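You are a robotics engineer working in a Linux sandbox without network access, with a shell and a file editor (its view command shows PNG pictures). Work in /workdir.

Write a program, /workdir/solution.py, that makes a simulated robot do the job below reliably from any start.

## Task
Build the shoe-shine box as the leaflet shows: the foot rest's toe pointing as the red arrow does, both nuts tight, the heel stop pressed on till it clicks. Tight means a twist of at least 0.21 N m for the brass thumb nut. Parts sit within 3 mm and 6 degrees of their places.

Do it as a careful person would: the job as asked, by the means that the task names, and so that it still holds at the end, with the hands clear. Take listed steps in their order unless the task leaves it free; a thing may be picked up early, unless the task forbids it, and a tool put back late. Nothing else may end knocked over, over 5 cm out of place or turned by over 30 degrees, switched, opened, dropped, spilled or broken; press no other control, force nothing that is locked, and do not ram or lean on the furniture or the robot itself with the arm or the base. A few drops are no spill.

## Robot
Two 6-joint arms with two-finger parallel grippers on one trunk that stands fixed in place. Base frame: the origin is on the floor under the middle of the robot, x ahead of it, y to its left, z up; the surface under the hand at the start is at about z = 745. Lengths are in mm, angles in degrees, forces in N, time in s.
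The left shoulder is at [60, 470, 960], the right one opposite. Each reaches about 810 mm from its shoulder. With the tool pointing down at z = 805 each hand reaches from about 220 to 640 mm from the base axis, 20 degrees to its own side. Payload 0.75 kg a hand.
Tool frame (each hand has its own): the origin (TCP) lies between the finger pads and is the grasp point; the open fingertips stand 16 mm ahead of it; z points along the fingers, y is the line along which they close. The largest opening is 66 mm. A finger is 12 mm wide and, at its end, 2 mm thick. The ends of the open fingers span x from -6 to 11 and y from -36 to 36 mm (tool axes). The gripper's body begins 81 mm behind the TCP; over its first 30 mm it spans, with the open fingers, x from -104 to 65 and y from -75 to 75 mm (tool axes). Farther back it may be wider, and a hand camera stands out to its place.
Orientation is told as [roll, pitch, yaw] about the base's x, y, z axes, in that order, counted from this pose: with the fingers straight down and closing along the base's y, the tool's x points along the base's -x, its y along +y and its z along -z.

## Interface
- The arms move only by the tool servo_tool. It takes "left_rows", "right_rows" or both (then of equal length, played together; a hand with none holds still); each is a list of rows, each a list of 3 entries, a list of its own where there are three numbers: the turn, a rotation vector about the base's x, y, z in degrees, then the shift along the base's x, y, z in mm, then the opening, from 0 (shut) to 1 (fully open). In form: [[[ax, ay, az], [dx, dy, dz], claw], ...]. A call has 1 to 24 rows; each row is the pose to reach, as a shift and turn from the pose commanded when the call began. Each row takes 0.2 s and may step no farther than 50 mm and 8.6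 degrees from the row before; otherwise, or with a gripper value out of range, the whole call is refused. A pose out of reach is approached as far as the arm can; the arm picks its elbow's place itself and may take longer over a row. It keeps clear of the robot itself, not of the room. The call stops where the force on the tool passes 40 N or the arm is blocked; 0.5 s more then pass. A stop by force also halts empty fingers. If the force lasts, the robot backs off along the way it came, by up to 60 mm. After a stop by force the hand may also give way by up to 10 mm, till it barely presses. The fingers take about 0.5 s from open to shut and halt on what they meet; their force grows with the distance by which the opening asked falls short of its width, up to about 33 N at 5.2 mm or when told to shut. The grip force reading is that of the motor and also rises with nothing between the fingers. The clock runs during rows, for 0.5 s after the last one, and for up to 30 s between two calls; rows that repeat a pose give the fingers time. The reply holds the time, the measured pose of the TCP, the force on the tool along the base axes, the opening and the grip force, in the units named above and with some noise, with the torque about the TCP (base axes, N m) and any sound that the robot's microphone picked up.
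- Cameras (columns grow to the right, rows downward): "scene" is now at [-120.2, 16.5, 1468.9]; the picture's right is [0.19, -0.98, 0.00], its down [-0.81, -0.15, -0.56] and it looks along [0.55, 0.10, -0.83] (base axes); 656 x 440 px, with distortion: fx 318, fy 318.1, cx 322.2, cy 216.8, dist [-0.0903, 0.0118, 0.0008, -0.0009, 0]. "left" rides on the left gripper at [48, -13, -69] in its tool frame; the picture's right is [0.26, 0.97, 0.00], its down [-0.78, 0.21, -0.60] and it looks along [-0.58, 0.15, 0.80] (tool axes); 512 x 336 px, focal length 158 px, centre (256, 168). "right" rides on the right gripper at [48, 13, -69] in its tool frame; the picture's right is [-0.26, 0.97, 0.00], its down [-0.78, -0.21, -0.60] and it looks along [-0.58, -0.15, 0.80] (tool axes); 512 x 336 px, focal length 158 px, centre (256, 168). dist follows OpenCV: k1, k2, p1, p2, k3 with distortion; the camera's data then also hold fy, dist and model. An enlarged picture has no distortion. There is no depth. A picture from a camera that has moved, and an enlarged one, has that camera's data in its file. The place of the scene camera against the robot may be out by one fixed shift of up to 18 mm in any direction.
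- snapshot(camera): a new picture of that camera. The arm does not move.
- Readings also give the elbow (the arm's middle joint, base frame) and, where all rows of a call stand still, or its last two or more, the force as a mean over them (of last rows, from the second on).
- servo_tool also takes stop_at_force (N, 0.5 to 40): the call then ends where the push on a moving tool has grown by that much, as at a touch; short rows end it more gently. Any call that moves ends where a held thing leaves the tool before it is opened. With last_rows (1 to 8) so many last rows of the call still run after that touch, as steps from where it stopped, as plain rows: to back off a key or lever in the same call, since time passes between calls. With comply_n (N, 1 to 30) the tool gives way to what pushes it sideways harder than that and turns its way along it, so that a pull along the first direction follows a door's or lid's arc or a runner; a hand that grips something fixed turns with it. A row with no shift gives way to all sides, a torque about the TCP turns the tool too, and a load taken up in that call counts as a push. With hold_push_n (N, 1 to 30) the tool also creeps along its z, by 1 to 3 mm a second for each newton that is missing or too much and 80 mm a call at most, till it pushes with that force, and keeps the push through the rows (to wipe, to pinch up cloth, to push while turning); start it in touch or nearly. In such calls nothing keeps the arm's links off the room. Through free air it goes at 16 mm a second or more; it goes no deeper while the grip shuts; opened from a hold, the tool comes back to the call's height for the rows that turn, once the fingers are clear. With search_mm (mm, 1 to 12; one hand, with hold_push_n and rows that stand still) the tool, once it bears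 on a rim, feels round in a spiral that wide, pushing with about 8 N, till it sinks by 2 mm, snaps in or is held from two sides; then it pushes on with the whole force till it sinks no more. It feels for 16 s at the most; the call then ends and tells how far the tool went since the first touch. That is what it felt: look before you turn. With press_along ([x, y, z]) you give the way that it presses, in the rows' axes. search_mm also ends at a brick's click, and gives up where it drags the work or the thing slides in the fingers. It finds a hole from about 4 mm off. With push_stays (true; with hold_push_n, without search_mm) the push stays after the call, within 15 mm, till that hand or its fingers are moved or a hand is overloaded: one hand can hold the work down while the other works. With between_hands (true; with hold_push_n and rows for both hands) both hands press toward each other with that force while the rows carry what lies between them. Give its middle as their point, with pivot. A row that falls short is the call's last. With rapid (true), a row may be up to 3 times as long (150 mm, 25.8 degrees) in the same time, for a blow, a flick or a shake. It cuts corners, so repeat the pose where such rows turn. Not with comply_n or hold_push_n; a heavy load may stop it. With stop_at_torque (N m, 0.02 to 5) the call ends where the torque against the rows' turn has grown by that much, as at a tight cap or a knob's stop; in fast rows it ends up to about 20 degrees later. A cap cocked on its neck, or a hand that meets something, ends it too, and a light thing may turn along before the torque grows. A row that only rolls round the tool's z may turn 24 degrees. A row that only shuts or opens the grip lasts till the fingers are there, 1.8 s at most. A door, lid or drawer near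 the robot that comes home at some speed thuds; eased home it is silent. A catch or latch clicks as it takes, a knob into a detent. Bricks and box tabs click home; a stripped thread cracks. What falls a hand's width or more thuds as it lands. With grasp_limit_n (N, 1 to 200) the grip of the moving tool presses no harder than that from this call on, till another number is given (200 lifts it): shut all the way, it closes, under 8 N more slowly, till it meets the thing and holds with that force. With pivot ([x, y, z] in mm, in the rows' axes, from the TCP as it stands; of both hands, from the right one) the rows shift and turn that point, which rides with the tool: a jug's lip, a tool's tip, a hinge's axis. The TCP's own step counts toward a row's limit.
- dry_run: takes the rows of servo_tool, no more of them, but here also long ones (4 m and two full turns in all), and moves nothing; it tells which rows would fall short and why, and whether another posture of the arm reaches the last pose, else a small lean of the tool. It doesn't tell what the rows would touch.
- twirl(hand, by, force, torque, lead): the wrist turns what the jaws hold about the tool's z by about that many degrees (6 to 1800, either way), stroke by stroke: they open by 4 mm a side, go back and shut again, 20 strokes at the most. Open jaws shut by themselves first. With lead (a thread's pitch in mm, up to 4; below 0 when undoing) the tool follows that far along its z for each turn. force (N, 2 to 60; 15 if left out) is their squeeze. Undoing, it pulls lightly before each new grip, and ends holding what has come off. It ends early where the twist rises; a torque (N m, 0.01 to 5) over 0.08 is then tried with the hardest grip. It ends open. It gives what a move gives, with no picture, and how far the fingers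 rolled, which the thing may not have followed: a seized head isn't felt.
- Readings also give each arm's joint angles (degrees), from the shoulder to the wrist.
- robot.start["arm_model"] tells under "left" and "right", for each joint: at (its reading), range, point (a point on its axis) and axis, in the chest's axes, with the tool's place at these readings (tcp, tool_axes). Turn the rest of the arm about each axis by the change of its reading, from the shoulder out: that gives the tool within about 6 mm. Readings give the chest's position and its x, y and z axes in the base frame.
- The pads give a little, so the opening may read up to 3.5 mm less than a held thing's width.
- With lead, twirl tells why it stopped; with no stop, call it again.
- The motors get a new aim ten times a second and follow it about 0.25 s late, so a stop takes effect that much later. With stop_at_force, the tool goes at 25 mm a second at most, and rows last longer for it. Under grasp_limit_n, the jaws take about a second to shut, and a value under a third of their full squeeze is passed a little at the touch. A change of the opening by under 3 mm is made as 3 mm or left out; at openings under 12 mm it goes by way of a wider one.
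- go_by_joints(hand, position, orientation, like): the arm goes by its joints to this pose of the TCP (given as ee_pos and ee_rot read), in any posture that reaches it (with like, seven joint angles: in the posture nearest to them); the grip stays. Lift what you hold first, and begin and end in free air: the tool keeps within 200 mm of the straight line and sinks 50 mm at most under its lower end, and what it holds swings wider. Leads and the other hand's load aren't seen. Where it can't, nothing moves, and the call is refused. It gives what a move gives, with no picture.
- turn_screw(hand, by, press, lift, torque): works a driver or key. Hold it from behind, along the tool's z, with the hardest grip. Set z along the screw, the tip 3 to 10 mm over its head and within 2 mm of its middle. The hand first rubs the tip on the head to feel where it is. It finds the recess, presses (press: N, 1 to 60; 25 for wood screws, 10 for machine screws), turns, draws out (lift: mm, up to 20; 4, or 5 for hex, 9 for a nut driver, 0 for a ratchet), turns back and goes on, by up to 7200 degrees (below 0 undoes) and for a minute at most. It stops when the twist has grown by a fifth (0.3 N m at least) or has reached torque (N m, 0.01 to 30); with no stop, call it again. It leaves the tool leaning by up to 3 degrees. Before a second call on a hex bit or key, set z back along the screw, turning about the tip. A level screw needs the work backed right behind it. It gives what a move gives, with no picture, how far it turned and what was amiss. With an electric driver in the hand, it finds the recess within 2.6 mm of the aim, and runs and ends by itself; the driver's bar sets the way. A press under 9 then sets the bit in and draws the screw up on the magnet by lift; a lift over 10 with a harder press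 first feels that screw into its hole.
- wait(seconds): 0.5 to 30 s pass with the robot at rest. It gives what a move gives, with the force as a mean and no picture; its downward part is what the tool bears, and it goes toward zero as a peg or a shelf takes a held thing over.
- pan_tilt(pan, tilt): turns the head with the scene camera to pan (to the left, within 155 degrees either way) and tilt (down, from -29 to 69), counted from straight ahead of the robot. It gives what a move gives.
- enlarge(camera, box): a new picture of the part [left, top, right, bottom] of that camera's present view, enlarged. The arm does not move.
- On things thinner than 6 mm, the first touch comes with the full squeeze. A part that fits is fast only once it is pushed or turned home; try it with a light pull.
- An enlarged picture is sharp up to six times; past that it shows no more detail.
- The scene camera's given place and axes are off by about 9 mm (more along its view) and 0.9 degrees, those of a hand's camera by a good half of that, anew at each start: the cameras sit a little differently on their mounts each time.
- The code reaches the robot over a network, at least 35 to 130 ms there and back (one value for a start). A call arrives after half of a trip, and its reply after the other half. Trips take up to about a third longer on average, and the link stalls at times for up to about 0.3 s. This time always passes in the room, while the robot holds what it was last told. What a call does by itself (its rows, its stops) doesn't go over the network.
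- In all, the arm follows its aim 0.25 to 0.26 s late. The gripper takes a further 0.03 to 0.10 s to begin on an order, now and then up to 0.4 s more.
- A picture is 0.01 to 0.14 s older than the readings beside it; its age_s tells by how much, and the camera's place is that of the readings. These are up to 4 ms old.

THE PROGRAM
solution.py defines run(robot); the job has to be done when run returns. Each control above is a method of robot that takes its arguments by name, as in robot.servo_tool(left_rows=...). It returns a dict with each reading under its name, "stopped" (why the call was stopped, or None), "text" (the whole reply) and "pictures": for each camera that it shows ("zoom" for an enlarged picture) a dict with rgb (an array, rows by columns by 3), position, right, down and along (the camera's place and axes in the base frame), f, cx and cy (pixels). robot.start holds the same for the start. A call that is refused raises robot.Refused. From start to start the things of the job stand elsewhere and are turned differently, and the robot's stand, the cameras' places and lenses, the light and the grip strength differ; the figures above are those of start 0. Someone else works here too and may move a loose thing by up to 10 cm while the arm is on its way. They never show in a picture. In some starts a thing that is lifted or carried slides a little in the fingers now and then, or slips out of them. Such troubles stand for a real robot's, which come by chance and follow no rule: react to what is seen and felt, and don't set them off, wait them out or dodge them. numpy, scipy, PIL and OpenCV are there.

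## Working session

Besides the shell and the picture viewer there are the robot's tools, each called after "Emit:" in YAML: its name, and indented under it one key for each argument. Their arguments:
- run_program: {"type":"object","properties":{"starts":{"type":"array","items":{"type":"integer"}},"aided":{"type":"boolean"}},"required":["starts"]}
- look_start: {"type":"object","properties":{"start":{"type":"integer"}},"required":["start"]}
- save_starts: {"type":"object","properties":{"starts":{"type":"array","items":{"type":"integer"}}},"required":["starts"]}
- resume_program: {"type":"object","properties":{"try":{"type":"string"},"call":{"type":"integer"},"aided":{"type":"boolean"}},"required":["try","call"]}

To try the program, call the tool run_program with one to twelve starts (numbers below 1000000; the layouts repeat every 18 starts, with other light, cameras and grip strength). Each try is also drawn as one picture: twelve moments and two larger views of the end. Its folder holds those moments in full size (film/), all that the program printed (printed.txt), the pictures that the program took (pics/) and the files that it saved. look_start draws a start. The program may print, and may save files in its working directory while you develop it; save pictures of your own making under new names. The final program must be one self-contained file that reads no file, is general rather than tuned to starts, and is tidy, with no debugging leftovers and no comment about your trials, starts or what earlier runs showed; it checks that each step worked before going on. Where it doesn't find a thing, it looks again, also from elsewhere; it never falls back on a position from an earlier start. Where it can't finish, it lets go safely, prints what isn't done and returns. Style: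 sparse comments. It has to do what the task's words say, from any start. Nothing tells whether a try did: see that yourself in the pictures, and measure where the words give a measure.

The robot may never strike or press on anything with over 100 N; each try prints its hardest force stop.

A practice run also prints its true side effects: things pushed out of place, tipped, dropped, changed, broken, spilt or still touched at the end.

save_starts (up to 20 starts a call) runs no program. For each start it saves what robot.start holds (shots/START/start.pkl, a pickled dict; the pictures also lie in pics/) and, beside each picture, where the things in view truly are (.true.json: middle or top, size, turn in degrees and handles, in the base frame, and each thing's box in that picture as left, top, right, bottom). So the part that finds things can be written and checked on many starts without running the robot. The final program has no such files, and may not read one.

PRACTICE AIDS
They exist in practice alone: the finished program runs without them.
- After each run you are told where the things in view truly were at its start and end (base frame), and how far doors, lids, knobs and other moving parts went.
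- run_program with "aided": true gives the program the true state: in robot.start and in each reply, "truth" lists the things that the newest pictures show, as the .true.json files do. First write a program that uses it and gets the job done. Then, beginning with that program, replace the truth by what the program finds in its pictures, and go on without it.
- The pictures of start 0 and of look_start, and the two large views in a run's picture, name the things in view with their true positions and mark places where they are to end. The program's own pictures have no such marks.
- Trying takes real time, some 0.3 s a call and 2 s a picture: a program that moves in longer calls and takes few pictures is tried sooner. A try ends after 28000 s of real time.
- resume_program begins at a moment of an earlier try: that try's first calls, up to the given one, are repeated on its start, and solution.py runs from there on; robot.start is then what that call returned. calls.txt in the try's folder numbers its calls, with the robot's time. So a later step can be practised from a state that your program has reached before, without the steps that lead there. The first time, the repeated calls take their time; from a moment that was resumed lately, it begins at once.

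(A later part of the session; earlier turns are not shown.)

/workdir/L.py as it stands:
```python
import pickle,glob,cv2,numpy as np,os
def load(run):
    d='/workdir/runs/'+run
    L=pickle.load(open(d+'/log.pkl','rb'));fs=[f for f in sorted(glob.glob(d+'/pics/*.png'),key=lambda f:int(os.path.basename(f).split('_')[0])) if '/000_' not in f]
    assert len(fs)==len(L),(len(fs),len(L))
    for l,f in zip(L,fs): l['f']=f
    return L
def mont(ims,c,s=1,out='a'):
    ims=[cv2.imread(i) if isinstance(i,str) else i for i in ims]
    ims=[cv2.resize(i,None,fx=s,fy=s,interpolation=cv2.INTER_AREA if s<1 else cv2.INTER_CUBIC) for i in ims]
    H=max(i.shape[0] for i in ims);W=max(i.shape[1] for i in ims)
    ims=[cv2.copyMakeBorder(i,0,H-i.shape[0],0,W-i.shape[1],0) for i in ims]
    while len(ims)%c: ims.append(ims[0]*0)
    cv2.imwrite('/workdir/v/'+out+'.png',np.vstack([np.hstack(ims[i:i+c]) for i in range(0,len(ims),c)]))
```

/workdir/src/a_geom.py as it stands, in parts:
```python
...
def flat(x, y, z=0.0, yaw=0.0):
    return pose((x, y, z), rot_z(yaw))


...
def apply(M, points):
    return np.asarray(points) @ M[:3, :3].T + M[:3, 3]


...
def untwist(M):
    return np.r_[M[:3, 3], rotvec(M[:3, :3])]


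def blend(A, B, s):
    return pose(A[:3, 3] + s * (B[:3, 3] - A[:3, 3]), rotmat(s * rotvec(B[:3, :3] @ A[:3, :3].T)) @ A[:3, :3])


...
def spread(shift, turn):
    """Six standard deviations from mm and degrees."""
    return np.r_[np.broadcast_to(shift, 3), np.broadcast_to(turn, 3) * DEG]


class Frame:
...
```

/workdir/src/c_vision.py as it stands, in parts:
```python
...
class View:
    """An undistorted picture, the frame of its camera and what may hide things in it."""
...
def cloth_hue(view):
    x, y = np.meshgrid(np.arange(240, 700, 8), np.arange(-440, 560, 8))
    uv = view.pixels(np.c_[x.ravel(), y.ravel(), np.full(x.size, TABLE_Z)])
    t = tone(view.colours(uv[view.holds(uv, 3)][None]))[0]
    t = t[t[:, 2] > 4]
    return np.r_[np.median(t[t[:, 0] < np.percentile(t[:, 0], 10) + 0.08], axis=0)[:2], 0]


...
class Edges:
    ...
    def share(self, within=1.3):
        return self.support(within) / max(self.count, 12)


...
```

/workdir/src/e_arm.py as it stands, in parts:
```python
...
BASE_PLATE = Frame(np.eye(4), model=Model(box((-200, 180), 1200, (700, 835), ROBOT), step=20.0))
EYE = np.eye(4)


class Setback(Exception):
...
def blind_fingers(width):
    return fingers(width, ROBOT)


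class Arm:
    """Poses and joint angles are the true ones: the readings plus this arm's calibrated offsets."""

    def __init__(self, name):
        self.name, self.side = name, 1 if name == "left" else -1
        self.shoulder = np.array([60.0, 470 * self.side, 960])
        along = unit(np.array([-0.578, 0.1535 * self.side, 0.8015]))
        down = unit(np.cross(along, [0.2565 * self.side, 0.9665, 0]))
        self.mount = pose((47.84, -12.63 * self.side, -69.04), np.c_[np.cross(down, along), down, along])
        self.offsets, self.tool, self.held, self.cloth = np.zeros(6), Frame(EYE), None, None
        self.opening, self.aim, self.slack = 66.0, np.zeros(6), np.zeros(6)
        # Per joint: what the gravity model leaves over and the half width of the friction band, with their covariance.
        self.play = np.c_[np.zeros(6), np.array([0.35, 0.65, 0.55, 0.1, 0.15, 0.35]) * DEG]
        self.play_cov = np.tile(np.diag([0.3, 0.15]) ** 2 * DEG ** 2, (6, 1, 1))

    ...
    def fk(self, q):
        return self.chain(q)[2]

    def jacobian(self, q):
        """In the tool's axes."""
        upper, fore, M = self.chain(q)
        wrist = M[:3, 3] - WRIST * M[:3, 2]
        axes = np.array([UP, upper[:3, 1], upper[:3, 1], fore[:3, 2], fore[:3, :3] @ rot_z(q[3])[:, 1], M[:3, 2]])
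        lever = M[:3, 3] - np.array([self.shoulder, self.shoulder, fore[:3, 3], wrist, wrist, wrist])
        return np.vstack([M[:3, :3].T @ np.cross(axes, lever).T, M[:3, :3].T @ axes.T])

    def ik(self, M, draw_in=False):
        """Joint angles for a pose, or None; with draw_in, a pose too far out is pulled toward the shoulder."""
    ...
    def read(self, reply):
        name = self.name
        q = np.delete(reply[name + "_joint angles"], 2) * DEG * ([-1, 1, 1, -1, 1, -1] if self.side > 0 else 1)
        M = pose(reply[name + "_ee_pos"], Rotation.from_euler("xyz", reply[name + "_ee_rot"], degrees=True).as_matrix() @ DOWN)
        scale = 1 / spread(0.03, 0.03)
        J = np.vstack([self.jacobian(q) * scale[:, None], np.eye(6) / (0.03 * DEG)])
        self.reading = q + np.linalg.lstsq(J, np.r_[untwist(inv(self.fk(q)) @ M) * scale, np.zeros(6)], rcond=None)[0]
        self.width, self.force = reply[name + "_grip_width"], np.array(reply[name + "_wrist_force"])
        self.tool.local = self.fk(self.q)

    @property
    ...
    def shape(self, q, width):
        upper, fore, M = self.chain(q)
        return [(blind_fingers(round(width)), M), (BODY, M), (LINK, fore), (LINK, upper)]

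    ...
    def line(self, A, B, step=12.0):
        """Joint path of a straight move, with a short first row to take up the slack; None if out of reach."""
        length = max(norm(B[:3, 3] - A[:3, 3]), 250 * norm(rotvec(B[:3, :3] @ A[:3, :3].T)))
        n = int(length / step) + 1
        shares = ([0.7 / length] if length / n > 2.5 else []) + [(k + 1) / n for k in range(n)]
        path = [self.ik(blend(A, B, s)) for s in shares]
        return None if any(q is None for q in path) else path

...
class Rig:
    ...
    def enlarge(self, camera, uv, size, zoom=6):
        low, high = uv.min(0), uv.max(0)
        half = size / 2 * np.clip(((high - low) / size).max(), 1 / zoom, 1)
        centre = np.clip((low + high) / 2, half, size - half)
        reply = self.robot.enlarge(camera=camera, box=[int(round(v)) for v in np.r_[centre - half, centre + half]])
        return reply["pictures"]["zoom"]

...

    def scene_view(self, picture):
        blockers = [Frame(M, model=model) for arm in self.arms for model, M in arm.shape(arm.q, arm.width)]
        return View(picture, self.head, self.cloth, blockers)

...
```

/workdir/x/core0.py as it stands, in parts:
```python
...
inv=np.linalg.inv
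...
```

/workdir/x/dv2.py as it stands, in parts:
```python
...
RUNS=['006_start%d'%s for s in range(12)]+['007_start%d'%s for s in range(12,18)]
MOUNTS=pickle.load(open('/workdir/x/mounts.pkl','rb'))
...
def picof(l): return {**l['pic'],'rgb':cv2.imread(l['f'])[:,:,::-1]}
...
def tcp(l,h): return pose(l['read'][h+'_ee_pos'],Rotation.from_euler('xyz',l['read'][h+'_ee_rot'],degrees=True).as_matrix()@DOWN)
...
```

```bash
cd /workdir; sed -n 1,200p runs/006_start0/solution.py | grep -n "def run" ; awk '/def run/{f=1} f' runs/006_start0/solution.py | cut -c1-220; ls runs/006_start0/pics | head -20; python3 -c "
import json;print(json.load(open('runs/006_start0/pics/'+sorted(__import__('os').listdir('runs/006_start0/pics'))[7].replace('.png','.json'))))"
```

```text
85:def run(robot):
def run(robot):
    b=Bot(robot);fl=[t for t in robot.start['truth'] if 'floor' in t['name']][0];c=np.array(fl['centre'])*[1,1,0]+[0,0,763]
    b.park();robot.pan_tilt(pan=0,tilt=48)
    p=b.snap('scene',tag='all')
    for x in((230,540),(500,860)):
        for y in((-600,-170),(-200,250),(220,680)):
            b.snap('scene',tile(p,[x[0],y[0],745],[x[1],y[1],830]),'tile')
    rng=np.random.default_rng(int(c[0]))
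    for h,g in(('left',1),('right',-1)):
        b.joint(h,pose([280,g*520,1020],-g*20))
        for w in (.4,.7,1.):
            b.rows(h,[b.cmd[h]]*3,grip=w);b.snap(h,[96,90,416,300],'finger')
        b.snap(h,tag='full')
        if h=='left':
            for P in([480,430,800],[720,400,800]):
                view(b,h,P,260,-5,20 if P[0]<600 else 35,0,330,'over')
        b.joint(h,pose([330,g*280,1040],-g*30))
        yaw=np.arctan2(c[1]-g*470,c[0]-60)/D;n=0
        for k in range(300):
            P=c+rng.uniform(-1,1,3)*[60,60,0];R=pose([0,0,0],yaw+rng.uniform(-30,30),rng.choice([0,0,10,25,40,55]),rng.uniform(-150,150) if n%2 else rng.uniform(-40,40))[:3,:3]
            d=R@np.array([-.25,0,1]);d/=np.linalg.norm(d);M=T(R,P-d*rng.uniform(260,380)-R@camT(h)[:3,3]);q=ik(h,M)
            if q is None or abs(q[5])>165*D or q[2]<8*D or abs(q[4])>120*D or q[4]<25*D or abs(q[3])>70*D or M[2,3]<960 or M[0,3]>520: continue
            b.joint(h,M);look(b,h,c,190,'floor');n+=1
            if n%4==0:
                for s in(1,-1):
                    e=s*3*D*rng.choice([-1,1],6) if s==1 else -e
                    b.line(h,fk(h,q+e));b.line(h,M);look(b,h,c,190,'lash')
            if n==8: break
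        if h=='left' and abs(c[0]-450)<2:
            P=np.array([260,130,1130.]);d=P-p['position'];d/=np.linalg.norm(d);z=np.cross(d,[0,0,1]);z/=np.linalg.norm(z)
            b.joint(h,pose(P+[30,0,0],-70,45))
            for x in(-d,np.cross(d,z),d):
                R=np.c_[x,np.cross(z,x),z];b.joint(h,T(R,P));b.snap('scene',tile(p,P+[-50,-20,-50],P+[50,120,50]),'side');b.snap('scene',tile(p,P+[-90,-20,-90],P+[90,300,90]),'side')
            b.joint(h,pose(P+[30,0,0],-70,45))
        b.joint(h,pose([200,g*700,1060],g*59))
    b.save()
000_left.json
000_left.png
000_right.json
000_right.png
000_scene.json
000_scene.png
010_scene.json
010_scene.png
011_zoom.json
011_zoom.png
012_zoom.json
012_zoom.png
013_zoom.json
013_zoom.png
014_zoom.json
014_zoom.png
015_zoom.json
015_zoom.png
016_zoom.json
016_zoom.png
{'position': [-107.5, -0.0, 1482.1], 'right': [-0.0001, -1.0, 0.0], 'down': [-0.7424, 0.0001, -0.67], 'along': [0.67, -0.0001, -0.7424], 'f': 318.0, 'cx': 322.2, 'cy': 216.8, 'fy': 318.1, 'dist': [-0.0903, 0.0118, 0.0008, -0.0009, 0], 'model': 'radial', 'age_s': 0.05}
```

```bash
cd /workdir; python3 - <<'E'
import re
p='src/e_arm.py';s=open(p).read()
s=s.replace('''        self.offsets, self.tool, self.held, self.cloth = np.zeros(6), Frame(EYE), None, None
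''','''        self.offsets, self.bias, self.tool, self.held, self.cloth = np.zeros(6), EYE, Frame(EYE), None, None
''')
s=s.replace("self.tool.local = self.fk(self.q)\n","self.tool.local = self.fk(self.q) @ self.bias\n")
s=s.replace("path = [self.ik(blend(A, B, s)) for s in shares]","path = [self.ik(blend(A, B, s) @ inv(self.bias)) for s in shares]")
s=s.replace('''    """Poses and joint angles are the true ones: the readings plus this arm's calibrated offsets."""''','''    """Joint angles are the readings plus calibrated offsets; `bias` is what the last look found left over at the tool."""''')
i=s.index("    def scene_view(self, picture):")
s=s[:i]+'''    def scene_view(self, picture, frame=None):
        blockers = [Frame(M, model=model) for arm in self.arms for model, M in arm.shape(arm.q, arm.width)]
        return View(picture, frame or self.head, self.cloth, blockers)

    def hand_view(self, arm, points):
        """An enlarged picture that holds the points; it is valid until the arm moves."""
        camera = Frame(arm.mount, arm.tool)
        p = apply(inv(camera.world), points)
        uv = np.clip(HAND_SIZE / 2 + 157.8 * p[:, :2] / np.maximum(p[:, 2:], 10), 0, HAND_SIZE)
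        return View(self.enlarge(arm.name, uv, HAND_SIZE), camera, arm.cloth, [Frame(EYE, arm.tool, blind_fingers(round(arm.width)))])
'''
s=s.replace("EYE = np.eye(4)\n","EYE = np.eye(4)\nHAND_SIZE = np.array([512, 336])\n")
open(p,'w').write(s)
E
cat > t21.py <<'E'
exec(open('x/dv2.py').read())
AD=pickle.load(open('x/armdata.pkl','rb'));W=pickle.load(open('x/worlds.pkl','rb'))
SIG=np.array([.9,.5,.7,2.3,1.6,2.2])*DEG
for s in range(18):
    L=load(RUNS[s]);F=[M for k,M in W[s][0] if k=='floor'][0];o=str(s)
    for h in('left','right'):
        arm=Arm(h);o+=' |'
        for d in [d for d in AD if d['s']==s and d['h']==h and d['tag']=='floor'][:4]:
            l=L[d['i']];t0=time.time();M=tcp(l,h);q=arm.ik(M)
            if q is None: continue
            floor=Frame(flat(7,-6)@F,kind='floor');tool=Frame(M);p=picof(l)
            v=View(p,Frame(MOUNTS[RUNS[s],h],tool),None,[Frame(EYE,tool,blind_fingers(66))]);v.cloth=cloth_hue(v)
            k=200/p['f'];p2=dict(p,rgb=cv2.resize(p['rgb'],None,fx=k,fy=k,interpolation=cv2.INTER_AREA),f=200,cx=p['cx']*k,cy=p['cy']*k);v2=View(p2,v.frame,v.cloth,v.blockers)
            J=arm.jacobian(q);C=J@np.diag(SIG**2)@J.T+np.diag(spread(5,.5)**2)
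            for it in range(3):
                es,_=fit([(v2,floor)],{tool:C},[],40 if it==0 else 25,(10,5))
                if es[0].share()>.55: break
            es,_=fit([(v,floor)],{tool:spread(3,1)},[],None,(10,5))
            e=untwist(inv(inv(F)@d['true'])@inv(floor.world)@tool.world)
            o+=' %.2f'%es[0].share()+'*'*it+('!%d'%norm(e[:3]) if norm(e[:3])>2 else '')
    print(o,p['rgb'].shape,'%.1f'%(time.time()-t0))
E
export OMP_NUM_THREADS=1 OPENBLAS_NUM_THREADS=1; python3 t21.py
```

```text
0 | 0.75 0.64!2 0.86 0.63 | 0.85!3 0.81!2 0.83 0.89 (336, 512, 3) 0.1
1 | 0.80 0.76 0.55 0.62!2 | 0.80!2 0.67!2 0.70!2 0.62 (336, 512, 3) 0.1
2 | 0.71 0.66!2 0.59!10 0.61 | 0.75 0.80!2 0.78 0.57 (336, 512, 3) 0.1
3 | 0.75!3 0.61!2 0.74!2 0.76!2 | 0.69!2 0.70 0.78!2 0.63!2 (336, 512, 3) 0.1
4 | 0.56!2 0.75!5 0.56!2 0.77 | 0.83 0.79!3 0.86 0.82 (336, 512, 3) 0.1
5 | 0.82 0.78 0.67 0.86 | 0.73!2 0.83 0.86 0.85 (336, 512, 3) 0.1
6 | 0.77 0.84!2 0.68 0.68 | 0.80 0.81!2 0.84 0.80 (336, 512, 3) 0.1
7 | 0.76 0.77!2 0.62 0.82 | 0.86!2 0.86!2 0.74!2 0.60 (336, 512, 3) 0.1
8 | 0.77 0.73 0.71 0.68 | 0.86!2 0.87 0.82 0.84 (336, 512, 3) 0.1
9 | 0.60 0.69!2 0.57**!2 0.74 | 0.85 0.85 0.77!2 0.78 (336, 512, 3) 0.1
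10 | 0.75 0.73!10 0.83 0.57 | 0.82!2 0.81!2 0.77!2 0.83 (336, 512, 3) 0.1
11 | 0.71 0.69 0.60* 0.70 | 0.74!3 0.62!2 0.73!2 0.69 (336, 512, 3) 0.1
12 | 0.70 0.80!2 0.67!7 0.50**!2 | 0.80 0.78!2 0.77 (336, 512, 3) 0.1
13 | 0.92 0.83 0.66 0.86 | 0.84 0.77 0.81 0.73 (336, 512, 3) 0.1
14 | 0.64 0.84 0.75 0.69 | 0.77 0.79 0.63 0.84!2 (336, 512, 3) 0.1
15 | 0.83!2 0.81!2 0.80!2 0.79!2 | 0.84 0.76 0.69 0.85 (336, 512, 3) 0.1
16 | 0.86 0.69 0.87 0.79 | 0.81 0.79 0.78 0.76 (336, 512, 3) 0.1
17 | 0.78 0.86 0.89 0.87!2 | 0.72 0.88 0.80 0.75 (336, 512, 3) 0.1
```

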